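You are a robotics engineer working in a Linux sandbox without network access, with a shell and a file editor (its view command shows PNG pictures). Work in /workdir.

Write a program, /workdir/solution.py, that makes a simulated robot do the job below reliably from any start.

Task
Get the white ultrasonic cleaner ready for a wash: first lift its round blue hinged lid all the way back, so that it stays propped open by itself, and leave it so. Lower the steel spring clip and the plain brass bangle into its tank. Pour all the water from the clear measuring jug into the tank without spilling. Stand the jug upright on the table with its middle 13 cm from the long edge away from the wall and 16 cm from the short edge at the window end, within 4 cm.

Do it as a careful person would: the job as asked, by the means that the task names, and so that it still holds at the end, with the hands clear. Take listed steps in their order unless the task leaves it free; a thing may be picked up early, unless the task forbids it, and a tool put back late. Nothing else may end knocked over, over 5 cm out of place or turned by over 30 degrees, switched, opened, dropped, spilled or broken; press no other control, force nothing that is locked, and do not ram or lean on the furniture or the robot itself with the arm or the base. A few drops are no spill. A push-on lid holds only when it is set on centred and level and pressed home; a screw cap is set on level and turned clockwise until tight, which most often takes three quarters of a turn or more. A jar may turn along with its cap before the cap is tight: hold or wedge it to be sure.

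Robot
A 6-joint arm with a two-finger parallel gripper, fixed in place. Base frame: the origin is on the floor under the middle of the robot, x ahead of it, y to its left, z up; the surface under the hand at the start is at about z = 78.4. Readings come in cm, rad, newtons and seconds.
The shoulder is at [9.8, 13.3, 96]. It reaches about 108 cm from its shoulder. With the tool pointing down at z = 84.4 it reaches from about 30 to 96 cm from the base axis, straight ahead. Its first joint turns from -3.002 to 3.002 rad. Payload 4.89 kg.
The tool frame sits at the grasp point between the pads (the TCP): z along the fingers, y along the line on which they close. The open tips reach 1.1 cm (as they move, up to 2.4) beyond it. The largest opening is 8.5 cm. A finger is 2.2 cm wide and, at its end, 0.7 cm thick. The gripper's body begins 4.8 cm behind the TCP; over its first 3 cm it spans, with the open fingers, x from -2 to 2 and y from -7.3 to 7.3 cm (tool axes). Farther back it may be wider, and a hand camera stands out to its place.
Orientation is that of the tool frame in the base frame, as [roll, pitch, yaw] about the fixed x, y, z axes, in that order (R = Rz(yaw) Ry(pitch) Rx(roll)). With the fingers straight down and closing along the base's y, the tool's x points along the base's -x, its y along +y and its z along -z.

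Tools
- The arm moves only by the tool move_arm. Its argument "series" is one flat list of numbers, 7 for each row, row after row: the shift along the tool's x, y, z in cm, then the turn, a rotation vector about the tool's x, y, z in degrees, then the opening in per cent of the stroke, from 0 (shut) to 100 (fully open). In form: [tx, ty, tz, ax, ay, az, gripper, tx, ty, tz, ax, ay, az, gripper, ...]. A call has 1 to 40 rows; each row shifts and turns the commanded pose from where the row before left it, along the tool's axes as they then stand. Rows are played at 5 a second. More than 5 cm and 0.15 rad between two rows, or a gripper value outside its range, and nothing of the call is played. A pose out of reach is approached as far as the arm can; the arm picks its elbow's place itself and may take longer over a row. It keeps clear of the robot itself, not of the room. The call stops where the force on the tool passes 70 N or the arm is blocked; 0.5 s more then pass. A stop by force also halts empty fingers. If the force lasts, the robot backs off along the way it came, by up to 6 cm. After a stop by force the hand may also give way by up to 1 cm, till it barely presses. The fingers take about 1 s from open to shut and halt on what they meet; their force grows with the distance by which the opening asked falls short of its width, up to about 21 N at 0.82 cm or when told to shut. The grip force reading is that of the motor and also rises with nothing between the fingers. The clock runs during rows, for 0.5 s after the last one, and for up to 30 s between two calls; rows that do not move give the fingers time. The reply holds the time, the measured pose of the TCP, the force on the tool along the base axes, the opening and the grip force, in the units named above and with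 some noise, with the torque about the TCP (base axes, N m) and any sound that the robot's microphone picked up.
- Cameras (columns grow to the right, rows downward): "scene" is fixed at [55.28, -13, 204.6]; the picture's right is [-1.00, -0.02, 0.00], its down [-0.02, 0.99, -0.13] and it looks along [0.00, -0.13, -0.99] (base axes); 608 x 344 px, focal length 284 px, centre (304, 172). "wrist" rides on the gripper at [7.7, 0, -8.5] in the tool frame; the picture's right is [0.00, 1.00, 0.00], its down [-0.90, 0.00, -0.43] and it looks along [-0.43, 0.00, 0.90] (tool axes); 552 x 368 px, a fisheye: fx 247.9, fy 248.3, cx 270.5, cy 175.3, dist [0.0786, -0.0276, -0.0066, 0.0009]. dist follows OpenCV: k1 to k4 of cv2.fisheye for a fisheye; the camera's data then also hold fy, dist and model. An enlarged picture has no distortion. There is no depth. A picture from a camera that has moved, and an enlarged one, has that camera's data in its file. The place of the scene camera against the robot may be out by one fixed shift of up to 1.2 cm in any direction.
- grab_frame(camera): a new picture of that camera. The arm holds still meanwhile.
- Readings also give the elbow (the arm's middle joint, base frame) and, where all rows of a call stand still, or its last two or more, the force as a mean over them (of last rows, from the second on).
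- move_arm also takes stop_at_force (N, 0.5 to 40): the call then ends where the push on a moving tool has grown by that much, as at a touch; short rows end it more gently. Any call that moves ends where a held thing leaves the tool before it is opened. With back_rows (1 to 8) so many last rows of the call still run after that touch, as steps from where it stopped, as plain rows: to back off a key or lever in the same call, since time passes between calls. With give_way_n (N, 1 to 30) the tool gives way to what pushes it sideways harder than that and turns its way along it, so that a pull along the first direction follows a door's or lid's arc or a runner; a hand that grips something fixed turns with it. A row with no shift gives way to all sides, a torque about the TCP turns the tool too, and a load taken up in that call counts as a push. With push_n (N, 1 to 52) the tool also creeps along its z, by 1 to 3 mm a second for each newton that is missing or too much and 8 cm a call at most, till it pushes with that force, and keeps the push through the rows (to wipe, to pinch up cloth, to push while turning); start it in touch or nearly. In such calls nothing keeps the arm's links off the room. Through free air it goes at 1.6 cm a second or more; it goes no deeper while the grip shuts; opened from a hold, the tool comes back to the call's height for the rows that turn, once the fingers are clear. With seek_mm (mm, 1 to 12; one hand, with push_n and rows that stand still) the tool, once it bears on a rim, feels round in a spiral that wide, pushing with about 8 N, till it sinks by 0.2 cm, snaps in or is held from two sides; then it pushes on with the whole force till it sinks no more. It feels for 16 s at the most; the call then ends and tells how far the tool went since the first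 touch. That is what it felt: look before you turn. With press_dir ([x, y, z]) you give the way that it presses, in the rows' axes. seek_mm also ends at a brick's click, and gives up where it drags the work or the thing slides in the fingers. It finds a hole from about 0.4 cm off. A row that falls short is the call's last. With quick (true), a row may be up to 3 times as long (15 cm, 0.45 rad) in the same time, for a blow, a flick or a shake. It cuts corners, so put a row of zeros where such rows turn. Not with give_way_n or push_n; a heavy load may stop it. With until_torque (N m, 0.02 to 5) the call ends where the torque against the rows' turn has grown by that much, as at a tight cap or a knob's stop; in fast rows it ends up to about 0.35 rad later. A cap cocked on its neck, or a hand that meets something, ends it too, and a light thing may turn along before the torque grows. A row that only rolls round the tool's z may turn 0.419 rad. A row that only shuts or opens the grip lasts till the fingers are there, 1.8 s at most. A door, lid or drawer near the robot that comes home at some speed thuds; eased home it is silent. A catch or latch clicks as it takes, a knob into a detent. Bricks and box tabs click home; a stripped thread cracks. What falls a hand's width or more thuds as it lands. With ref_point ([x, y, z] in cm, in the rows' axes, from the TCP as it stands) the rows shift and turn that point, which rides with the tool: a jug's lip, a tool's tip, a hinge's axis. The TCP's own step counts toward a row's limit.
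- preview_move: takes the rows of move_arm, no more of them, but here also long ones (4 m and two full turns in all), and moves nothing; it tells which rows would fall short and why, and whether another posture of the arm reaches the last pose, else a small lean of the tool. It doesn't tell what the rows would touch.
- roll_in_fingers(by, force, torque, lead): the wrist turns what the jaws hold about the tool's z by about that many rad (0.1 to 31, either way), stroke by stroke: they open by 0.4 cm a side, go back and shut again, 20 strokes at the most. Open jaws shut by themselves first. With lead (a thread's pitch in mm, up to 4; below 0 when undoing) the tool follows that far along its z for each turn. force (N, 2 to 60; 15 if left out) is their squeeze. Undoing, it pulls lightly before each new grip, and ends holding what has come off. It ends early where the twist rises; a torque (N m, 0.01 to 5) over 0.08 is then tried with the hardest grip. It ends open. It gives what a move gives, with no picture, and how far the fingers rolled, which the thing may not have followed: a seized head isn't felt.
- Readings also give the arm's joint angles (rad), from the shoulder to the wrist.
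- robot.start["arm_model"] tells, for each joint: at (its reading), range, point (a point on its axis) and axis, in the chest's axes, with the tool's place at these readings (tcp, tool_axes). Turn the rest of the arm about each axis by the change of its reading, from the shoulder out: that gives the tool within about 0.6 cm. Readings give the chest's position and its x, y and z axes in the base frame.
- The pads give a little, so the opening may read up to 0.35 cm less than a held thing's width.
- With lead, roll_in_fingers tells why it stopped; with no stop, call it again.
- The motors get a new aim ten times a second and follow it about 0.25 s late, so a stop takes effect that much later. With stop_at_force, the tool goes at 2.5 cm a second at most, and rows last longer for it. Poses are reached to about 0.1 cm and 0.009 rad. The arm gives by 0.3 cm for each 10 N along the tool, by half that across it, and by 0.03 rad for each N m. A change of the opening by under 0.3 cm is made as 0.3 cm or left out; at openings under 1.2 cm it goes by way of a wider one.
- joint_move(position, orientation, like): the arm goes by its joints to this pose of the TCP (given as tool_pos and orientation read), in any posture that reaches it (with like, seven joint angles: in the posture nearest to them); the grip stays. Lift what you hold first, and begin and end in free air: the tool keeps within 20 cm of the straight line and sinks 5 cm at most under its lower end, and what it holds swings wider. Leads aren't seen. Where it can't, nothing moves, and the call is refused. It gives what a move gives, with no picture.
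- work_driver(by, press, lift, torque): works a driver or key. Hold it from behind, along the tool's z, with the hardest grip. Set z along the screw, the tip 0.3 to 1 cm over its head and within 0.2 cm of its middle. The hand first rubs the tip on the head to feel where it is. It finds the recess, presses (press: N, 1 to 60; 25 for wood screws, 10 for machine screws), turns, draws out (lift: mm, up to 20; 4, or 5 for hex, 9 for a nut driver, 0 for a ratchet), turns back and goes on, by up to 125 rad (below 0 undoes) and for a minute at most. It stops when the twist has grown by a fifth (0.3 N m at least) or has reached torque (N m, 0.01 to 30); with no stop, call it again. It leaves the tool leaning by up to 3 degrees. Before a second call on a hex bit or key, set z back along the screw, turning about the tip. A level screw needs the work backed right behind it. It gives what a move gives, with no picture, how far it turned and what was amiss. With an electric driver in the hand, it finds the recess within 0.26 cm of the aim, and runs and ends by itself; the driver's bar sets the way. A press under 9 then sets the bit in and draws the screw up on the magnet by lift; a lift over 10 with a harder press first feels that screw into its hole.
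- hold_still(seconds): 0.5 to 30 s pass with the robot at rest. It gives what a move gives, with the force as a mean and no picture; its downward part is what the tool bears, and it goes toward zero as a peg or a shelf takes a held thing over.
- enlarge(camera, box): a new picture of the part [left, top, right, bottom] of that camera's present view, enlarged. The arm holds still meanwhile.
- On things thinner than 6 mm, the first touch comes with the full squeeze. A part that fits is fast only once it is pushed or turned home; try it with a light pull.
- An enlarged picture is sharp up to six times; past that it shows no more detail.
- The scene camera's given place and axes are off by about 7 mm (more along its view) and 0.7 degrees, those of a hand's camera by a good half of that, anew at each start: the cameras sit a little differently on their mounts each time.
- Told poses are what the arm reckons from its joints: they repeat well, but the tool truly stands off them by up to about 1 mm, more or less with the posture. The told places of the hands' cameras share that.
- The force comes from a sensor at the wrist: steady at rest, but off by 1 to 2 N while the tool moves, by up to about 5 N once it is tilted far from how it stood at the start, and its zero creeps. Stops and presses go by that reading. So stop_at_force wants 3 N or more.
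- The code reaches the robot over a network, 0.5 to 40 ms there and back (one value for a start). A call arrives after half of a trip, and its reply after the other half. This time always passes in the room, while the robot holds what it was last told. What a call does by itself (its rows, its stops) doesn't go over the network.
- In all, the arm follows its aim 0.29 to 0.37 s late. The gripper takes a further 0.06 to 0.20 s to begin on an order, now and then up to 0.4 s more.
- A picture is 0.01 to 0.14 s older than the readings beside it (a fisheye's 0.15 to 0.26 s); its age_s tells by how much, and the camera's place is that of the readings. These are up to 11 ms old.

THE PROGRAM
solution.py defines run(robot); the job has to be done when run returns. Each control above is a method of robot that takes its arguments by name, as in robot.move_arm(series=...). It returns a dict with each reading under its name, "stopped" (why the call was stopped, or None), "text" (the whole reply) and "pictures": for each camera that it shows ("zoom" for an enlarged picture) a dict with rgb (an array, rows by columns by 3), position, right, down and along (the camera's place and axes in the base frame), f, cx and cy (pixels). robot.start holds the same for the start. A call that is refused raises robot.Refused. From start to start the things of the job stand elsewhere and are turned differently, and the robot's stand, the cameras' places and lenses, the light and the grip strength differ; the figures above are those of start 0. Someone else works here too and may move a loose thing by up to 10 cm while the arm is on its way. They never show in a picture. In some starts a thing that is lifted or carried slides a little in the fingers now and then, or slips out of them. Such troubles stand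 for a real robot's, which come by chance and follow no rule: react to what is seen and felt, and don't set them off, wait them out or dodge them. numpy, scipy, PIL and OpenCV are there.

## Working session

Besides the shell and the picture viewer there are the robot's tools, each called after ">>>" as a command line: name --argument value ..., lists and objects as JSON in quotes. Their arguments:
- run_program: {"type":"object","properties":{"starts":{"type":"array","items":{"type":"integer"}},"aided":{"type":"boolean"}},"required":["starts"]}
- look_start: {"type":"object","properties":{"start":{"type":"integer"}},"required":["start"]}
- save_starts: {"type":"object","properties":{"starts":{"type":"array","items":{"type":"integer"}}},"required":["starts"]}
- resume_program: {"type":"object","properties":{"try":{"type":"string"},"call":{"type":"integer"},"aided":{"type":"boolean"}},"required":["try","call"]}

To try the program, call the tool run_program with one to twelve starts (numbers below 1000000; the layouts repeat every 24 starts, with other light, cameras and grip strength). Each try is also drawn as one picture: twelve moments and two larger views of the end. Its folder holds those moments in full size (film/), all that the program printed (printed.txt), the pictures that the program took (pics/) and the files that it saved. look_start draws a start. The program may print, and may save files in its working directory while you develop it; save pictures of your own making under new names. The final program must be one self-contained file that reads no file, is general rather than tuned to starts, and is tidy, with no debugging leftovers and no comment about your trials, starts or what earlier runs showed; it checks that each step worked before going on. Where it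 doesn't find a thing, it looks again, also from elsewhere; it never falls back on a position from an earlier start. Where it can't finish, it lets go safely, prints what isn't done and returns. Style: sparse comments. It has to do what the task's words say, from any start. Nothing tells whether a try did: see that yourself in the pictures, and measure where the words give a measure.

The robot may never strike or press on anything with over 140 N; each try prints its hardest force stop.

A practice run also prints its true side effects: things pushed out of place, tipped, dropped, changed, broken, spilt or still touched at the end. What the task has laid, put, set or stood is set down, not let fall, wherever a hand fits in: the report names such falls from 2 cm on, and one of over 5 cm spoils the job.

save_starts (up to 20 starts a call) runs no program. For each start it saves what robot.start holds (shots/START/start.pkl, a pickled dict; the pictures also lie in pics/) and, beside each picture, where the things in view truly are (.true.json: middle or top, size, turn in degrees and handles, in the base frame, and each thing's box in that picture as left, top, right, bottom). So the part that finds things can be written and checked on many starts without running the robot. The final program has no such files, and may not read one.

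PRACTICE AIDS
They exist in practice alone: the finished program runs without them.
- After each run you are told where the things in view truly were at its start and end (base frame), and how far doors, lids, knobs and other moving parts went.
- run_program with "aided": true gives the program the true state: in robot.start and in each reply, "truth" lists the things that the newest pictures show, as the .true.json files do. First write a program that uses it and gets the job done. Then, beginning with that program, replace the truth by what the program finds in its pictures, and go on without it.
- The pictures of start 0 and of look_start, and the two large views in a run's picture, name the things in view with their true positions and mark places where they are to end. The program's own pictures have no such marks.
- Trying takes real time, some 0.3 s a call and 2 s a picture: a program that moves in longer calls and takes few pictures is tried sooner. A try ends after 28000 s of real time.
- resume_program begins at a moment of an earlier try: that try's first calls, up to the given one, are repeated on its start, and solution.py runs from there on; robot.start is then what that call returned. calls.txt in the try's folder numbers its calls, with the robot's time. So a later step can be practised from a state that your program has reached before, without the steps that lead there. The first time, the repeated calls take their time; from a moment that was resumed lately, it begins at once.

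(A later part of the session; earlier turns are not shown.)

```bash
cd /workdir && sed -n 1,450p solution.py
```

```text
"""Gets the ultrasonic cleaner ready for a wash.

Lengths are in cm and angles in degrees, save the arm's joints. Poses are 4x4 matrices in the base frame.
"""
import itertools
from collections import namedtuple

import cv2
import numpy as np
from scipy.optimize import least_squares
from scipy.spatial.transform import Rotation

X, Y, Z = np.eye(3)
TABLE = 78.0
WORK_DEPTH = 68.0
JUG_GOAL = (13.0, 16.0)

# The cleaner's frame lies on the table under the tank's middle, x toward the hinge.
LID_RADIUS, LID_HEIGHT, LID_SWING = 7.62, 10.9, 102.0
HINGE = np.array([8.1, 0.0, 11.1])
TANK_RADIUS, TANK_RIM, TANK_FLOOR = 6.15, 10.7, 4.4
# The jug's frame lies at the middle of its foot, x toward the spout.
JUG_HEIGHT, JUG_RIM, JUG_FOOT, JUG_LIP = 14.4, 5.95, 5.1, 7.2
BANGLE_RADIUS, BANGLE_BAND = 3.05, 0.4

FINGERTIP = 2.4
CAMERA_PLACE = np.array([7.7, 0.0, -8.5])
CAMERA_TILT = 25.5


class Failed(Exception):
    """A step could not be done."""


class Slipped(Failed):
    """The fingers lost the jug."""


# ---------------------------------------------------------------- geometry

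def unit(v):
    return np.asarray(v, float) / np.linalg.norm(v)


def wrap(angle):
    return (angle + 180.0) % 360.0 - 180.0


def bearing(v):
    return np.degrees(np.arctan2(v[1], v[0]))


def shift(x=0.0, y=0.0, z=0.0):
    pose = np.eye(4)
    pose[:3, 3] = x, y, z
    return pose


def spin(axis, angle):
    pose = np.eye(4)
    pose[:3, :3] = Rotation.from_rotvec(np.radians(angle) * np.asarray(axis)).as_matrix()
    return pose


def flat(x, y, z, yaw):
    return shift(x, y, z) @ spin(Z, yaw)


def downward(x, y, z, yaw):
    """The tool pointing straight down, with its camera toward the bearing yaw."""
    return flat(x, y, z, yaw) @ spin(X, 180)


def place(pose):
    return pose[:3, 3]


def yaw_of(pose):
    return bearing(pose[:3, 0])


def apply(pose, points):
    return np.asarray(points, float) @ pose[:3, :3].T + place(pose)


def inverse(pose):
    return np.linalg.inv(pose)


def at_height(pose, z):
    return shift(z=z - pose[2, 3]) @ pose


def apart(a, b):
    return np.linalg.norm(place(a)[:2] - place(b)[:2])


def rotvec(a, b):
    return Rotation.from_matrix(a[:3, :3].T @ b[:3, :3]).as_rotvec()


def between(a, b, step, turn):
    """Evenly spaced poses after a, up to and including b."""
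    way, swing = place(b) - place(a), np.degrees(rotvec(a, b))
    count = int(np.ceil(max(np.linalg.norm(way) / step, np.linalg.norm(swing) / turn, 1e-6)))
    return [shift(*way * k / count) @ a @ spin(swing, k / count) for k in range(1, count + 1)]


# ---------------------------------------------------------------- the arm

UPPER_ARM, FOREARM, WRIST_SIDE, WRIST_LINK, HAND_LENGTH = 42.5, 39.2, 13.4, 10.0, 24.2
SHOULDER = np.array([6.0, 0.0, 96.0])
JOINT_LOW = np.array([-2.9, -1.6, 0.2, -1.05, 0.2, -2.95])
JOINT_HIGH = np.array([2.9, 1.9, 2.73, 4.65, 2.9, 2.95])
CAMERA_MOUNT = shift(*CAMERA_PLACE) @ spin(Y, -CAMERA_TILT) @ spin(Z, 90)
# Balls that cover the hand: their place in the tool frame, and radius.
HAND_BALLS = np.array([[0, 1.8, -1, 1.5], [0, -1.8, -1, 1.5], [0, 4.4, -6.6, 2.4], [0, -4.4, -6.6, 2.4],
                       [0, 0, -12, 4.6], [0, 0, -17, 4.6], [0, 0, -25, 6.5], [7.7, 0, -10, 3.2]])


def joints_for(pose):
    """The joint angles that reach a tool pose, or None."""
    x, y, z = pose[:3, :3].T
    wrist = place(pose) - HAND_LENGTH * z - SHOULDER
    span = np.hypot(wrist[0], wrist[1])
    if span < WRIST_SIDE + 1:
        return None
    q1 = np.arctan2(wrist[1], wrist[0]) - np.arcsin(WRIST_SIDE / span)
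    ahead, left = np.array([np.cos(q1), np.sin(q1), 0]), np.array([-np.sin(q1), np.cos(q1), 0])
    pitch = np.arctan2(-z @ ahead, -z[2])
    link = np.cos(pitch) * ahead - np.sin(pitch) * Z
    out, up = (wrist - WRIST_LINK * link) @ ahead, (wrist - WRIST_LINK * link)[2]
    bend = (out ** 2 + up ** 2 - UPPER_ARM ** 2 - FOREARM ** 2) / (2 * UPPER_ARM * FOREARM)
    if abs(bend) > 1:
        return None
    q3 = np.arccos(bend)
    q2 = np.arctan2(out, up) - np.arctan2(FOREARM * np.sin(q3), UPPER_ARM + FOREARM * bend)
    q4 = (q2 + q3 - pitch + 1.3) % (2 * np.pi) - 1.3
    return np.array([q1, q2, q3, q4, np.arccos(np.clip(z @ left, -1, 1)), np.arctan2(y @ link, -x @ link)])


def slack(poses):
    """How far the joints stay from their limits along a dense path; negative where it can't be followed."""
    joints = [joints_for(pose) for pose in poses]
    if any(q is None for q in joints):
        return -1.0
    joints = np.array(joints)
    if len(joints) > 1 and np.abs(np.diff(joints, axis=0)).max() > 2.0:
        return -1.0
    return float(np.minimum(joints - JOINT_LOW, JOINT_HIGH - joints).min())


def reach(pose):
    return np.linalg.norm(place(pose)[:2] - SHOULDER[:2])


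def outward(point):
    return bearing(np.asarray(point)[:2] - SHOULDER[:2])


# ---------------------------------------------------------------- pictures

class View:
    """A picture together with its camera. The jaws' opening, where given, tells what the fingers hide."""

    def __init__(self, picture, correction=np.eye(4), opening=None):
        self.lens = {key: picture[key] for key in ("f", "fy", "cx", "cy", "dist", "model") if key in picture}
        self.told = np.eye(4)
        self.told[:3] = np.column_stack([picture[key] for key in ("right", "down", "along", "position")])
        self.pose = self.told @ correction
        self.opening = opening
        self.image = cv2.GaussianBlur(np.asarray(picture["rgb"], np.float32), (0, 0), 0.7)

    def project(self, points, pose=None):
        x, y, z = np.moveaxis(apply(inverse(self.pose if pose is None else pose), points), -1, 0)
        lens = self.lens
        if lens.get("model") == "fisheye":
            radius = np.hypot(x, y) + 1e-9
            angle = np.minimum(np.arctan2(radius, z), 1.5)
            scale = angle * np.polyval([*lens["dist"][::-1], 1], angle ** 2) / radius
        else:
            scale = 1 / np.maximum(z, 1e-3)
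        return np.stack([lens["cx"] + lens["f"] * x * scale, lens["cy"] + lens.get("fy", lens["f"]) * y * scale], -1)

    def shows(self, points):
        pixels = self.project(points)
        shown = np.all((pixels > 2) & (pixels < np.array(self.image.shape[1::-1]) - 3), -1)
        if self.lens.get("model") == "fisheye":
            shown &= np.linalg.norm(pixels - [self.lens["cx"], self.lens["cy"]], axis=-1) < 1.1 * self.lens["f"]
        if self.opening is not None:
            ray = apply(CAMERA_MOUNT @ inverse(self.told), points) - CAMERA_PLACE
            tip = np.interp(self.opening, [0, 5, 8.5], [FINGERTIP, 2.1, 1.1]) + 0.3
            for face in (1.3, -1.1):
                part = (face - CAMERA_PLACE[0]) / np.minimum(ray[..., 0], -1e-6)
                side = np.abs(ray[..., 1] * part) - self.opening / 2
                back = tip - CAMERA_PLACE[2] - ray[..., 2] * part
                finger = (side > -0.3) & (side < np.interp(back, [2.8, 7], [1.2, 7.5 - self.opening / 2]))
                shown &= ~((part < 1) & (back > 0) & (finger | (back > 6.8)))
        return shown

    def colours(self, pixels):
        return cv2.remap(self.image, np.float32(pixels), None, cv2.INTER_LINEAR, borderMode=cv2.BORDER_REPLICATE)

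    def plan(self, frame, half, step):
        """The picture laid on the frame's xy plane (rows along y, columns along x), and what it shows of it."""
        ticks = np.arange(-round(half / step), round(half / step) + 1) * step
        points = apply(frame, np.stack([*np.meshgrid(ticks, ticks), np.zeros((len(ticks),) * 2)], -1))
        return self.colours(self.project(points)), self.shows(points)


def blueness(image):
    return np.log((image[..., 2] + 10) / (image[..., 0] + 10))


def edge_field(image):
    """The edges' normals as complex numbers of twice their angle; a clean edge gives about 1, be it faint or not."""
    slope = cv2.Sobel(image, -1, 1, 0) + 1j * cv2.Sobel(image, -1, 0, 1)
    square = (slope ** 2).sum(-1)
    layers = np.float32(np.dstack([square.real, square.imag, (np.abs(slope) ** 2).sum(-1)]))
    real, imag, energy = cv2.split(cv2.GaussianBlur(layers, (0, 0), 1.2))
    return (real + 1j * imag) / (energy + 2 * np.median(energy) + 100)


def correlate(layer, kernel):
    return cv2.filter2D(np.float32(layer), -1, np.float32(kernel), borderType=cv2.BORDER_CONSTANT)


def annulus_mean(layer, shown, inner, outer):
    """The mean of the shown part of a ring round each pixel, and how much of the ring is shown."""
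    ticks = np.arange(-int(outer), int(outer) + 1)
    radius = np.hypot(*np.meshgrid(ticks, ticks))
    ring = (radius >= inner) & (radius <= outer)
    share = correlate(shown, ring / ring.sum())
    return correlate(layer * shown, ring / ring.sum()) / np.maximum(share, 0.05), share


def peaks(score, frame, step, count, spacing):
    """The best places of a plan's score map, as (score, pose, index)."""
    score, found = score.copy(), []
    for _ in range(count):
        row, column = np.unravel_index(score.argmax(), score.shape)
        x, y = (np.array([column, row]) - len(score) // 2) * step
        found.append((float(score[row, column]), frame @ shift(x, y), (row, column)))
        cv2.circle(score, (int(column), int(row)), int(spacing / step), -9.0, -1)
    return found


# ---------------------------------------------------------------- outlines

# An outline is an array of short strokes, each given by its two ends: (strokes, 2, 3).

def line(corners, count):
    """Strokes along the sides between the corners, so many to each."""
    corners = np.asarray(corners, float)
    parts = (np.arange(count)[:, None, None] + np.array([[0.45], [0.55]])) / count
    return np.concatenate([a + parts * (b - a) for a, b in zip(corners, corners[1:])])


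def arc(radius, z, first=0, last=360, count=60, x=0.0):
    angles = np.radians(first + (last - first) * (np.arange(count)[:, None] + [0.45, 0.55]) / count)
    return np.stack([x + radius * np.cos(angles), radius * np.sin(angles), np.full_like(angles, z)], -1)


def mirrored(*parts):
    half = np.concatenate(parts)
    return np.concatenate([half, half * [1, -1, 1]])


def tube(core, eye, radius, flat_width=0.0):
    """The two sides of a rod along the core, as seen from the eye; a flat rod is wider along y."""
    side = np.cross(core[:, 1] - core[:, 0], core.mean(1) - eye)
    side /= np.linalg.norm(side, axis=1, keepdims=True)
    side = radius * side + flat_width * np.sign(side) * Y
    return np.concatenate([core + side[:, None], core - side[:, None]])


def scan(views, outline, frame, half, step, yaws=(0,)):
    """How well a level outline fits at each place of the frame's plan: the best score and its yaw."""
    heights = np.round(outline[:, 0, 2])
    size = int(np.linalg.norm(outline[..., :2], axis=-1).max() / step) + 2
    total = 0.0
    for height in np.unique(heights):
        strokes = outline[heights == height]
        field, seen = 0.0, 0.0
        for view in views:
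            image, shown = view.plan(frame @ shift(z=strokes[..., 2].mean()), half, step)
            field, seen = field + edge_field(image) * shown, seen + shown
        field = field / np.maximum(seen, 1)
        scores = []
        for yaw in yaws:
            ends = (strokes[..., 0] + 1j * strokes[..., 1]) * np.exp(1j * np.radians(yaw)) / step
            normal = -np.exp(2j * np.angle(ends[:, 1] - ends[:, 0]))
            kernel = np.zeros((2 * size + 1,) * 2, complex)
            middle = np.round(ends.mean(1))
            np.add.at(kernel, (size + middle.imag.astype(int), size + middle.real.astype(int)), normal)
            scores.append(correlate(field.real, kernel.real) + correlate(field.imag, kernel.imag))
        total = total + np.array(scores)
    return total.max(0) / len(outline), np.asarray(yaws)[total.argmax(0)]


def snap(view, strokes, width, camera=None):
    """The edge next to each stroke within so many pixels: its pixel, its normal and how clear it is (0 to 1)."""
    ends = view.project(strokes, camera)
    along = ends[:, 1] - ends[:, 0]
    along /= np.linalg.norm(along, axis=1, keepdims=True) + 1e-9
    normal = along[:, ::-1] * [-1, 1]
    steps = np.arange(-width - 1.5, width + 1.6, 0.5)
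    pixels = ends.mean(1)[:, None] + steps[:, None] * normal[:, None]
    strips = np.array([view.colours(pixels + k * along[:, None]) for k in (-3, -1.5, 0, 1.5, 3)])
    profile = strips.mean(0)
    across = np.linalg.norm(profile[:, 6:] - profile[:, :-6], axis=2)
    lengthwise = np.linalg.norm(strips[2:] - strips[:-2], axis=3).mean(0)[:, 3:-3]
    strength = np.maximum(across - 0.7 * lengthwise, 0)
    best = np.argmax(np.sqrt(strength) * np.exp(-0.5 * (steps[3:-3] / width) ** 2), 1)
    rows = np.arange(len(best))
    clear = strength[rows, best] / (strength[rows, best] + lengthwise[rows, best] + 6)
    return pixels[rows, best + 3], normal, clear


def support(views, outline, pose, width=3):
    """How clearly the views show edges along the outline."""
    total = 0.0
    for view in views:
        strokes = seen_from(outline, pose, view)
        total += np.mean(snap(view, strokes, width)[2] * view.shows(strokes[:, 0]))
    return total / len(views)


def seen_from(outline, pose, view):
    """The outline in the base frame. One that depends on where it is seen from is a function of that place."""
    return apply(pose, outline(apply(inverse(pose), place(view.pose))) if callable(outline) else outline)


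def fit(views, model, spread, widths):
    """Finds the numbers, each within about its spread of 0, that lay an outline on the views' edges.

    model(numbers, view) gives the outline in the base frame and the camera's pose. The second result
    tells how much of the shown outline lies on edges.
    """
    spread = np.asarray(spread, float)
    numbers = np.zeros(len(spread))

    def gaps(numbers, edges):
        placed = (model(numbers, view) for view in views)
        return [((view.project(strokes.mean(1), camera) - pixel) * normal).sum(1)
                for view, (strokes, camera), (pixel, normal, _) in zip(views, placed, edges)]

    for width in widths:
        placed = [model(numbers, view) for view in views]
        edges = [snap(view, strokes, width, camera) for view, (strokes, camera) in zip(views, placed)]
        shown = np.concatenate([view.shows(strokes[:, 0]) for view, (strokes, _) in zip(views, placed)])
        weight = np.concatenate([clear for *_, clear in edges]) * shown

        def misses(numbers):
            gap = np.concatenate(gaps(numbers, edges)) / (width / 3)
            return np.concatenate([np.sign(gap) * np.sqrt(weight * np.log1p(gap ** 2)), 0.7 * numbers / spread])

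        numbers = least_squares(misses, numbers, x_scale=spread, max_nfev=10).x
    near = np.abs(np.concatenate(gaps(numbers, edges))) < 2.0
    return numbers, float((weight * near).sum() / max(shown.sum(), len(shown) / 2))


def meeting(eyes, points):
    """The point nearest to the lines of sight from the eyes through the points."""
    across = [np.eye(3) - np.outer(ray, ray) for ray in (unit(point - eye) for eye, point in zip(eyes, points))]
    return np.linalg.solve(sum(across) + 1e-4 * np.eye(3),
                           sum(a @ eye for a, eye in zip(across, eyes)) + 1e-4 * np.mean(points, 0))


def nudge(numbers):
    """A small move from three shifts and three turns."""
    return shift(*numbers[:3]) @ spin(numbers[3:6], 1)


def settle(views, outline, pose, spread, widths=(10, 6, 4, 3)):
    """The pose near the given one at which the outline fits best, and the fit's quality.

    The spread is for the shifts and turns along the pose's axes; 0 holds one fast.
    """
    spread = np.asarray(spread, float)
    free = np.eye(6)[spread > 0]

    def model(numbers, view):
        return seen_from(outline, pose @ nudge(numbers @ free), view), view.pose

    numbers, quality = fit(views, model, spread[spread > 0], widths)
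    return pose @ nudge(numbers @ free), quality


def ground_seen(view):
    """A frame on the table where the view's middle meets it."""
    eye, along = place(view.pose), view.pose[:3, 2]
    return shift(*eye + along * (TABLE - eye[2]) / along[2])


# ---------------------------------------------------------------- the cleaner

LID = mirrored(arc(LID_RADIUS, LID_HEIGHT, 22, 160, 36),
               line([[-7.9, 1.61, 11.07], [-9.5, 1.61, 11.07]], 8), line([[-9.83, 0, 11.07], [-9.83, 1.3, 11.07]], 5),
               line([[7.7, 1.85, 11.2], [8.6, 1.85, 11.2]], 5))
TANK = np.concatenate([arc(TANK_RADIUS, TANK_RIM), arc(7.6, TANK_RIM, 25, 335)])


def blue_discs(views, frame, half, step):
    """Where the views show something as blue, round and high as the lid."""
    total = 0.0
    for view in views:
        image, shown = view.plan(frame @ shift(z=LID_HEIGHT), half, step)
        blue = np.clip(blueness(image), -0.1, 0.45)
        inside, seen_inside = annulus_mean(blue, shown, 0, (LID_RADIUS - 0.4) / step)
        outside, seen_outside = annulus_mean(blue, shown, (LID_RADIUS + 0.4) / step, (LID_RADIUS + 2) / step)
        contrast = (inside - outside) * np.minimum(1, 2 * np.minimum(seen_inside, seen_outside))
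        total = total + cv2.dilate(contrast, np.ones((5, 5)))
    return [pose for score, pose, _ in peaks(total, frame, step, 3, 8) if score > 0.2]


def spot_lid(view, near):
    """The shut cleaner's pose from one close view, and the fit's quality."""
    frame = flat(*place(near)[:2], TABLE, 0)
    discs = blue_discs([view], frame, 16, 0.2)
    if not discs:
        return frame, 0.0
    score, yaw = scan([view], LID, discs[0], 13, 0.1, range(0, 360, 3))
    score[annulus_mean(np.ones_like(score), np.ones_like(score), 0, 112)[1] < 0.99] = 0
    _, pose, index = peaks(score, discs[0], 0.1, 1, 1)[0]
    pose, quality = settle([view], LID, pose @ spin(Z, yaw[index]), [0.5, 0.5, 0.5, 0, 0, 3], (8, 4, 3))
    return at_height(pose, TABLE), quality


def spot_tank(view, cleaner, half=20):
    """The open cleaner's pose, found anew near where it stood, and the fit's quality."""
    score, _ = scan([view], TANK, cleaner, half, 0.1)
    return settle([view], TANK, peaks(score, cleaner, 0.1, 1, 1)[0][1], [0.3, 0.3, 0, 0, 0, 0], (6, 4, 3))


def tank_contents(view, cleaner, step=0.1):
    """What the view shows in the tank's mouth, as colours against their mean."""
    image, _ = view.plan(cleaner @ shift(z=TANK_RIM), TANK_RADIUS, step)
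    ticks = np.linspace(-1, 1, len(image))
    colours = cv2.GaussianBlur(np.log(image + 10), (0, 0), 0.2 / step)[np.hypot(*np.meshgrid(ticks, ticks)) < 0.9]
    return colours - np.median(colours, 0)


def lid_swing(view, cleaner):
    """How far the lid is open, and how clearly."""
    face = np.stack([arc(radius, LID_HEIGHT)[:, 0] for radius in (2, 4, 6, 7)])
    scores = [support([view], LID, pose, 4) * np.mean(blueness(view.colours(view.project(apply(pose, face)))) > 0.2)
              for pose in (cleaner @ hinged(angle) for angle in range(115))]
    return int(np.argmax(scores)), max(scores)
```

```bash
cd /workdir && sed -n 451,860p solution.py
```

```text
def hinged(angle):
    return shift(*HINGE) @ spin(Y, angle) @ shift(*-HINGE)


def calibrate(views, cleaner):
    """From several views of the shut lid: the cleaner's pose, how the camera truly sits, and the fit's quality."""
    def model(numbers, view):
        return apply(cleaner @ flat(*numbers[6:8], 0, numbers[8]), LID), view.told @ nudge(numbers)

    numbers, quality = fit(views, model, [0.4] * 6 + [1, 1, 3], (30, 20, 14, 10, 6, 4, 3, 3))
    return cleaner @ flat(*numbers[6:8], 0, numbers[8]), nudge(numbers), quality


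# ---------------------------------------------------------------- the table

TABLE_EDGES = line([[0, 36, 0], [0, 0, 0], [28, 0, 0]], 40)


def unrest(views, frame, half, step):
    """How much the views differ on the frame's plane, from 0 to 1: the table's top stays put, the floor wanders."""
    plans = [view.plan(frame, half, step) for view in views]
    total, count = 0.5, 1.0
    for (a, a_shown), (b, b_shown) in itertools.combinations(plans, 2):
        ratio = np.uint8(np.clip(128 + 170 * np.log((a + 10) / (b + 10)).mean(-1), 0, 255))
        gap = cv2.absdiff(ratio, cv2.medianBlur(ratio, 2 * int(3 / step) + 1))
        total, count = total + np.minimum(gap / 6, 1) * (a_shown & b_shown), count + (a_shown & b_shown)
    return np.float32(total / count)


def spot_corner(views, cleaner, half=50, step=0.25):
    """The corner of the table's top in front of the cleaner and to its right, and the fit's quality."""
    frame = cleaner @ shift(15 - half, 15 - half)
    layer = unrest(views, frame, half, step)
    size, leg, band, taken = len(layer), int(20 / step), int(5 / step), int(30 / step)

    def mean(layer, x, y, width, height):
        return cv2.warpAffine(cv2.blur(layer, (width, height), anchor=(0, 0)), np.float32([[1, 0, -x], [0, 1, -y]]),
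                              (size, size), borderValue=0.5)

    best = (-1.0, frame)
    for yaw in np.arange(-12, 12.1, 1.5):
        turn = cv2.getRotationMatrix2D((size // 2, size // 2), yaw, 1)
        turned = cv2.warpAffine(layer, turn, (size, size), borderValue=0.5)
        long = mean(turned, -band, 0, band, leg) - mean(turned, 0, 0, band, leg)
        short = mean(turned, 0, -band, leg, band) - mean(turned, 0, 0, leg, band)
        score = np.sqrt(long.clip(0) * short.clip(0))
        score[-taken:] = score[:, -taken:] = 0
        best = max(best, peaks(score, frame @ spin(Z, yaw), step, 1, 1)[0][:2], key=lambda found: found[0])
    corner, quality = settle(views, TABLE_EDGES, best[1], [0.5, 0.5, 0, 0, 0, 3], (10, 6, 4, 3))
    return corner, quality if best[0] > 0.2 else 0.0


# ---------------------------------------------------------------- the bangle and the clip

CLIP = mirrored(line([[-2.5, 0, 0.8], [-2.5, 3.8, 0.8]], 12), line([[-2.4, 3.95, 0.8], [-1.05, 3.95, 0.8]], 6),
                line([[-0.95, 3.8, 0.8], [-0.95, 1.3, 0.8]], 10), line([[-0.5, 0.85, 1.2], [0.6, 0.85, 1.4]], 6),
                arc(1.15, 2.1, 0, 130, 12, x=1.65))


def bangle_outline(eye):
    return tube(arc(BANGLE_RADIUS, BANGLE_BAND, count=48), eye, BANGLE_BAND)


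def brass_rings(view, frame, half, step=0.12):
    """Where the view shows a yellow ring of the bangle's size on the frame's plane, as (score, pose)."""
    image, shown = view.plan(frame @ shift(z=BANGLE_BAND), half, step)
    yellow = np.log((image[..., :2].min(-1) + 10) / (image[..., 2] + 10)).clip(-0.1) * shown
    band = cv2.morphologyEx(cv2.GaussianBlur(yellow, (0, 0), 1.5), cv2.MORPH_TOPHAT, np.ones((int(1.5 / step),) * 2))
    band = np.clip((band - 0.04) / 0.12, 0, 1)
    ring, seen = annulus_mean(band, shown, (BANGLE_RADIUS - 0.25) / step, (BANGLE_RADIUS + 0.25) / step)
    inside = annulus_mean(band, shown, 0, (BANGLE_RADIUS - 0.8) / step)[0]
    outside = annulus_mean(band, shown, (BANGLE_RADIUS + 0.8) / step, (BANGLE_RADIUS + 1.6) / step)[0]
    score = (ring - inside - outside) * np.minimum(1, 1.6 * seen)
    return [found[:2] for found in peaks(score, frame, step, 2, 5)]


def clip_shapes(view, frame, half, step=0.12):
    """Where the view shows the clip's outline filled with grey on the frame's plane, as (score, pose)."""
    body = np.concatenate([line([[-1.5, -3.7, 1.2], [-1.5, 3.7, 1.2]], 12), line([[-1, 0, 1.3], [2.6, 0, 2.1]], 12)])
    beside = mirrored(line([[0, 3.8, 0.5], [0, 1.9, 0.5], [3, 1.9, 1.5], [3.6, 0, 2]], 4))
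    score, yaw = scan([view], CLIP, frame, half, step, range(0, 360, 6))
    found = []
    for value, pose, index in peaks(score, frame, step, 10, 2.5):
        pose = pose @ spin(Z, yaw[index])
        inside, outside = (np.log(view.colours(view.project(apply(pose, part))) + 10) for part in (body, beside))
        grey, grey_beside = (np.exp(-(np.ptp(part, axis=-1) / 0.25) ** 2).mean() for part in (inside, outside))
        found.append((value * (0.5 + 0.7 * grey - 0.3 * grey_beside), pose))
    return sorted(found, key=lambda hit: -hit[0])[:2]


# ---------------------------------------------------------------- the jug

JUG_CIRCLES = np.concatenate([arc(JUG_FOOT, 0.2), arc(JUG_RIM, JUG_HEIGHT)])
JUG_SPOUT = mirrored(line([[4.9, 3.45, JUG_HEIGHT], [6.8, 1.0, JUG_HEIGHT]], 8))
JUG_HANDLE = np.concatenate([line([[-6.3, 0, 13.4], [-8.4, 0, 13.4]], 8), line([[-9.4, 0, 11.5], [-9.1, 0, 4.8]], 14)])


def jug_marks(eye):
    """What tells the way that the jug is turned."""
    return np.concatenate([JUG_SPOUT, tube(JUG_HANDLE, eye, 0.42, 0.6)])


def jug_outline(eye):
    flare = JUG_FOOT + (JUG_RIM - JUG_FOOT) * eye[2] / JUG_HEIGHT
    spread = np.degrees(np.arccos(min(flare / np.hypot(eye[0], eye[1]), 1)))
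    wall = line([[JUG_FOOT, 0, 0], [JUG_RIM, 0, JUG_HEIGHT]], 18)[1:-2]
    sides = [apply(spin(Z, bearing(eye) + way * spread), wall) for way in (1, -1)]
    return np.concatenate([arc(JUG_FOOT, 0.2, count=40), arc(JUG_RIM, JUG_HEIGHT, 40, 320), jug_marks(eye), *sides])


def jug_shapes(views, frame, half, step=0.12):
    """Where the views show the jug's foot and rim, as (score, pose)."""
    return [found[:2] for found in peaks(scan(views, JUG_CIRCLES, frame, half, step)[0], frame, step, 3, 5)]


def spot_jug(views, near):
    """The standing jug's pose from close views, and the fit's quality."""
    pose = jug_shapes(views, flat(*place(near)[:2], TABLE, 0), 22, 0.1)[0][1]
    pose, _ = settle(views, JUG_CIRCLES, pose, [0.3, 0.3, 0, 0, 0, 0], (5, 3))
    yaw = max(range(0, 360, 3), key=lambda yaw: support(views, jug_marks, pose @ spin(Z, yaw)))
    return settle(views, jug_outline, pose @ spin(Z, yaw), [0.3, 0.3, 0, 0, 0, 3], (6, 4, 3))


def water_tint(views, jug):
    """How much bluer the jug's bottom looks than the table round it."""
    bottom, round_it = (apply(jug, arc(radius, 0.5)) for radius in (3.0, JUG_FOOT + 1.5))
    return float(np.median([np.median(blueness(view.colours(view.project(bottom))))
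                            - np.median(blueness(view.colours(view.project(round_it)))) for view in views]))


def track_jug(view, tool, held):
    """The jug's pose in the tool frame, after it may have slid and turned between the pads, and the fit's quality."""
    def outline(eye):
        return apply(held, jug_outline(apply(inverse(held), eye)))

    changes = itertools.product(np.arange(-1.5, 1.6, 0.5), np.arange(-0.5, 2.1, 0.5), range(-16, 17, 2))
    slides = [shift(x, 0, z) @ spin(Y, turn) for x, z, turn in changes]
    slides.sort(key=lambda slide: -support([view], outline, tool @ slide))
    fits = [settle([view], outline, tool @ slide, [0.4, 0.1, 0.4, 1, 3, 1], (5, 3))
            for slide in [np.eye(4)] + slides[:4]]
    pose, quality = max(fits, key=lambda found: found[1])
    return inverse(tool) @ pose @ held, quality


# ---------------------------------------------------------------- the hand

class Hand:
    """Moves the arm along checked paths and takes the wrist camera's pictures."""

    def __init__(self, robot):
        self.robot = robot
        self.grip = 100.0
        self.correction = np.eye(4)
        self.obstacles = []
        self.fisheye = View(robot.start["pictures"]["wrist"], opening=robot.start["opening"])
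        self.note(robot.start)

    def note(self, reply):
        self.pose = shift(*reply["tool_pos"])
        self.pose[:3, :3] = Rotation.from_euler("xyz", reply["orientation"]).as_matrix()
        self.opening, self.stopped = reply["opening"], reply["stopped"]
        return reply

    def follow(self, poses, step=4.5, turn=8.0, **options):
        """Goes through the poses in straight pieces; tells whether it got to the last."""
        path = [self.pose]
        for pose in poses:
            path += between(path[-1], pose, step, turn)
        rows = [[*place(inverse(a) @ b), *np.degrees(rotvec(a, b)), self.grip] for a, b in zip(path, path[1:])]
        for first in range(0, len(rows), 40):
            self.note(self.robot.move_arm(series=np.ravel(rows[first:first + 40]).tolist(), **options))
            if self.stopped:
                return False
        miss = np.linalg.norm(place(self.pose) - place(poses[-1]))
        return miss < 1.0 and np.linalg.norm(rotvec(self.pose, poses[-1])) < 0.06

    def feel(self, pose, force=4.0, step=0.4):
        """Creeps toward the pose; tells whether something was met on the way."""
        self.follow([pose], step=step, stop_at_force=force)
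        return bool(self.stopped)

    def set_grip(self, percent):
        self.grip = float(percent)
        self.note(self.robot.move_arm(series=[0.0] * 6 + [self.grip]))
        return self.opening

    def rest(self, seconds=0.5):
        return self.note(self.robot.hold_still(seconds=seconds))

    def clearance(self, poses, balls=HAND_BALLS):
        """The least room between the known obstacles and the balls as they ride on the poses."""
        centres = np.concatenate([apply(pose, balls[:, :3]) for pose in poses])
        radii = np.tile(balls[:, 3], len(poses))
        room = np.linalg.norm(centres[:, :2] - SHOULDER[:2], axis=1) - 11.0
        for pose, radius, height in self.obstacles:
            local = apply(inverse(pose), centres)
            beside = np.hypot(local[:, 0], local[:, 1]) - radius
            over = np.maximum(local[:, 2] - height, -local[:, 2])
            room = np.minimum(room, np.hypot(np.maximum(beside, 0), np.maximum(over, 0)))
        return float((room - radii).min())

    def allows(self, poses, room=1.0):
        return slack(poses) > 0 and self.clearance(poses) > room

    def route(self, start, goal, height):
        """A path that crosses at the height or above, or None."""
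        a, b = (at_height(pose, max(pose[2, 3], height)) for pose in (start, goal))
        high = [shift(*unit([*(SHOULDER - place(pose))[:2], 0]) * max(0, reach(pose) - 68))
                @ at_height(pose, max(pose[2, 3], TABLE + 36)) for pose in (a, b)]
        for stops in ([a, b], [a, high[1], b], [a, high[0], b], [a, *high, b], [*high]):
            path = [start]
            for stop in stops + [goal]:
                path += sweep(path[-1], stop)
            room = min(1.5, self.clearance([start]) - 0.3, self.clearance([goal]) - 0.3)
            if slack(path[1:]) > min(0, slack([start]) - 0.02) > -1 and self.clearance(path) > room:
                return path[1:]
        return None

    def travel(self, goal, height=TABLE + 21):
        path = self.route(self.pose, goal, height)
        return path is not None and self.follow(path, step=4.9, turn=8.5)

    def face(self, point, distance, yaw, lean=0.0):
        """Brings the camera to look at the point, as nearly from the given side as the arm can."""
        changes = itertools.product((0, 20, -20, 45, -45, 90, -90), (0, 8, -8, 16, -16, 25, 35))
        for turn, more in sorted(changes, key=lambda change: abs(change[0]) / 2 + abs(change[1])):
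            pose = viewpoint(point, distance, yaw + turn, lean + more)
            pose = at_height(pose, max(pose[2, 3], TABLE + 16))
            if slack([pose]) > 0.05 and self.clearance([pose]) > 1.5 and self.route(self.pose, pose, TABLE + 21):
                return self.travel(pose)
        return False

    def glance(self):
        self.rest()
        return View(self.robot.grab_frame(camera="wrist")["pictures"]["wrist"], self.correction, self.opening)

    def enlarge(self, middle, half):
        middle = np.clip(middle, half, np.array(self.fisheye.image.shape[1::-1]) - half)
        box = [int(edge) for edge in (*(middle - half), *(middle + half))]
        return View(self.robot.enlarge(camera="wrist", box=box)["pictures"]["zoom"], self.correction, self.opening)

    def look(self, point, radius):
        """An enlarged picture of what lies within the radius round the point."""
        self.rest()
        camera = self.pose @ CAMERA_MOUNT
        half = np.clip(self.fisheye.lens["f"] * np.arctan(radius / np.linalg.norm(point - place(camera))), 40, 170)
        return self.enlarge(self.fisheye.project(point, camera), half)

    def look_wide(self):
        """Two enlarged pictures that span the view ahead of the fingertips."""
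        self.rest()
        return [self.enlarge([self.fisheye.lens["cx"] + side, 0], 115) for side in (-82, 82)]

    def look_from(self, sides, point, radius):
        """Enlarged pictures from the sides (distance, yaw, lean) that it gets to; yaw 0 is the robot's side."""
        return [self.look(point, radius) for distance, yaw, lean in sides
                if self.face(point, distance, outward(point) + 180 + yaw, lean)]


def sweep(a, b):
    """Like between, but it keeps off the robot's foot and rolls the way that the last joint allows."""
    qa, qb = joints_for(a), joints_for(b)
    if qa is None or qb is None:
        return [b]
    count = int(np.ceil(max(np.linalg.norm(place(b) - place(a)) / 3.5, np.abs(qb - qa).max() / 0.11,
                            np.linalg.norm(rotvec(a, b)) / 0.11, 1)))
    path = []
    for part in np.arange(1, count) / count:
        pose = shift(*part * (place(b) - place(a))) @ a @ spin(np.degrees(rotvec(a, b)), part)
        axis = unit((1 - part) * a[:3, 2] + part * b[:3, 2])
        side = unit(np.cross(axis, pose[:3, 0]))
        pose[:3, :3] = np.column_stack([np.cross(side, axis), side, axis])
        short = min(reach(a), reach(b), 42.0) - reach(pose)
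        pose = shift(*unit([*(place(pose) - SHOULDER)[:2], 0]) * max(short, 0)) @ pose
        q = joints_for(pose)
        path.append(pose if q is None else pose @ spin(Z, np.degrees((1 - part) * qa[5] + part * qb[5] - q[5])))
    return path + [b]


def viewpoint(point, distance, yaw, lean=0.0):
    """The tool pose from which the camera, turned toward the bearing yaw, looks at the point.

    With no lean the tool is upright; a lean swings the camera out toward that bearing.
    """
    camera = downward(*point, yaw) @ spin(Y, -lean - CAMERA_TILT) @ shift(z=-distance) @ spin(Z, 90)
    return camera @ inverse(CAMERA_MOUNT)


# ---------------------------------------------------------------- how things are held

# jaws: the opening for taking it, in per cent; width: what the jaws read on it;
# in_tank: the TCP's x and y for setting it in, and the lean that keeps the knuckles off the rim.
Piece = namedtuple("Piece", "name sightings outline spread grasps jaws width in_tank")


def clip_grasps(clip):
    return [clip @ downward(1.6, 0, FINGERTIP, yaw) for yaw in (180, 0)]


def bangle_grasps(bangle):
    return [bangle @ spin(Z, angle) @ downward(BANGLE_RADIUS, 0, FINGERTIP, -90)
            for angle in (180, -150, -120, -90, -60, -30, 0, 150, 30)]


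SPRING_CLIP = Piece("clip", clip_shapes, CLIP, [0.4, 0.4, 0.4, 0, 0, 3],
                    clip_grasps, jaws=55, width=(1.5, 2.7), in_tank=(1.6, 0.2, 0))
BANGLE = Piece("bangle", brass_rings, bangle_outline, [0.4, 0.4, 0.4, 1, 1, 0],
               bangle_grasps, jaws=35, width=(0.5, 1.5), in_tank=(0.4, -2.5, 11))

JUG_BALLS = np.array([[0, 0, 5.6, 5.6], [0, 0, 11, 6.3], [-8.5, 0, 11, 2.5], [-8.5, 0, 7, 2.5], [6, 0, 13.5, 1.5]])
JUG_MIDDLE = np.array([-0.7, 0.0, JUG_HEIGHT / 2])
JUG_LIFT = 13.5


def tab_grasp(cleaner, angle):
    """The tool on the lid's tab; the tab rolls between the pads, so the tool turns less than the lid."""
    pinch = apply(cleaner @ hinged(angle), [-8.95, 0, 11.05])
    return downward(*pinch, yaw_of(cleaner) + 180) @ spin(Y, angle / 4 - 40) @ shift(0.4, 0, -1.9)


def rim_grasp(angle, lean, side, depth=2.8):
    """The tool astride the jug's wall, in the jug's frame."""
    wall = spin(Z, angle) @ shift(JUG_RIM - 0.06 * depth, 0, JUG_HEIGHT - depth) @ spin(Y, 3.5)
    return wall @ spin(X, lean) @ downward(0, 0, 0, 90 * side)


def pouring(cleaner, heading, tilt):
    """The jug at this tilt; its lip comes down over the tank as its foot swings up."""
    back = np.interp(tilt, [0, 55], [5.0, 2.0])
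    height = np.interp(tilt, [0, 30, 55, 75], [JUG_HEIGHT + JUG_LIFT, 22.5, 16.7, 13.5])
    lip = cleaner @ shift(-0.7) @ spin(Z, heading) @ shift(-back, 0, height)
    return lip @ spin(Y, tilt) @ shift(-JUG_LIP, 0, -JUG_HEIGHT)


def upright_path(stops, swing):
    """Upright poses through the stops, which turn by the swing once they are under way."""
    points = [place(stops[0])]
    for stop in stops[1:]:
        count = int(np.ceil(max(np.linalg.norm(place(stop) - points[-1]) / 3.0, 1)))
        points += list(np.linspace(points[-1], place(stop), count + 1)[1:])
    covered = np.r_[0, np.cumsum(np.linalg.norm(np.diff(points, axis=0)[:, :2], axis=1))]
    parts = np.interp(covered, [min(10.0, covered[-1] / 3), covered[-1] + 1e-9], [0, 1])
    return [flat(*point, yaw_of(stops[0]) + swing * part) for point, part in zip(points, parts)]


# ---------------------------------------------------------------- the job

class Job:
    def __init__(self, robot):
        self.hand = Hand(robot)
        self.overview = [View(robot.start["pictures"]["scene"]), self.hand.fisheye]
        self.cleaner = self.contents = self.table = self.jug = None
        self.swing = 0.0
        self.survey, self.jug_views = [], []
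        self.held_jug, self.poured = None, False

    # ---- finding things

    def find_cleaner(self):
        hand = self.hand
        for side in (0, -40, 40, None):
            for disc in blue_discs(self.overview, shift(50, 0, TABLE), 70, 0.4):
                if self.measure_cleaner(disc):
                    return
            if side is not None and hand.face(apply(spin(Z, side), [55, 0, TABLE]), 55, side + 180, -10):
                self.overview = [hand.glance()]
        raise Failed("the cleaner's blue lid was not found")

    def measure_cleaner(self, near):
        """Takes the shut lid's place from several sides, which also shows how the camera sits."""
        hand = self.hand
        hand.set_grip(100)
        views = hand.look_from([(40, 0, 0)], apply(near, [0, 0, LID_HEIGHT]), 14)
        cleaner, quality = spot_lid(views[0], near) if views else (None, 0)
        if quality < 0.55:
            return False
        sides = [(25, -80, 0), (27, 0, 15), (25, 80, 0), (32, 80, -15), (25, -160, 0)]
        views += hand.look_from(sides, apply(cleaner, [0, 0, LID_HEIGHT]), 12.5)
        cleaner, correction, quality = calibrate(views, cleaner)
        if quality < 0.72 or len(views) < 4:
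            return False
        hand.correction = correction
        self.note_cleaner(cleaner, 0)
        return True

    def note_cleaner(self, cleaner, swing):
        self.cleaner, self.swing = cleaner, swing
        self.hand.obstacles = [(cleaner, LID_RADIUS, LID_HEIGHT), (cleaner @ shift(-7), 6.0, 6.0),
                               (cleaner @ hinged(swing) @ shift(-0.5, 0, LID_HEIGHT - 0.6), 8.2, 1.0)]

    def find_table(self):
        """The cleaner has its back to the wall; the window end is on the right of one who faces it."""
        aim, views = self.cleaner @ shift(-30, -30), []
        for turns in ((-40, 0, 40), (-20, 20, 60), (-55, 10, 30), (-30, -10, 50)):
            for turn, distance, lean in zip(turns, (52, 44, 56), (5, 15, 0)):
                if self.hand.face(apply(aim, [6, 4, 0]), distance, yaw_of(aim) + 90 + turn, lean):
                    views.append(self.hand.glance())
            corner, quality = spot_corner(views, self.cleaner) if len(views) > 2 else (aim, 0)
            if quality > 0.55 and apart(corner, aim) < 1:
                self.table = corner
                return
            aim = corner if quality > 0.4 else aim @ shift(-7, -7)
        raise Failed("the table's corner was not found")

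    def look_over_table(self, start):
        self.hand.set_grip(100)
        self.survey = []
        for along in np.arange(start, 125, 29):
            if self.hand.face(apply(self.table, [32, along, 0]), 47, yaw_of(self.table) + 90, -12):
```

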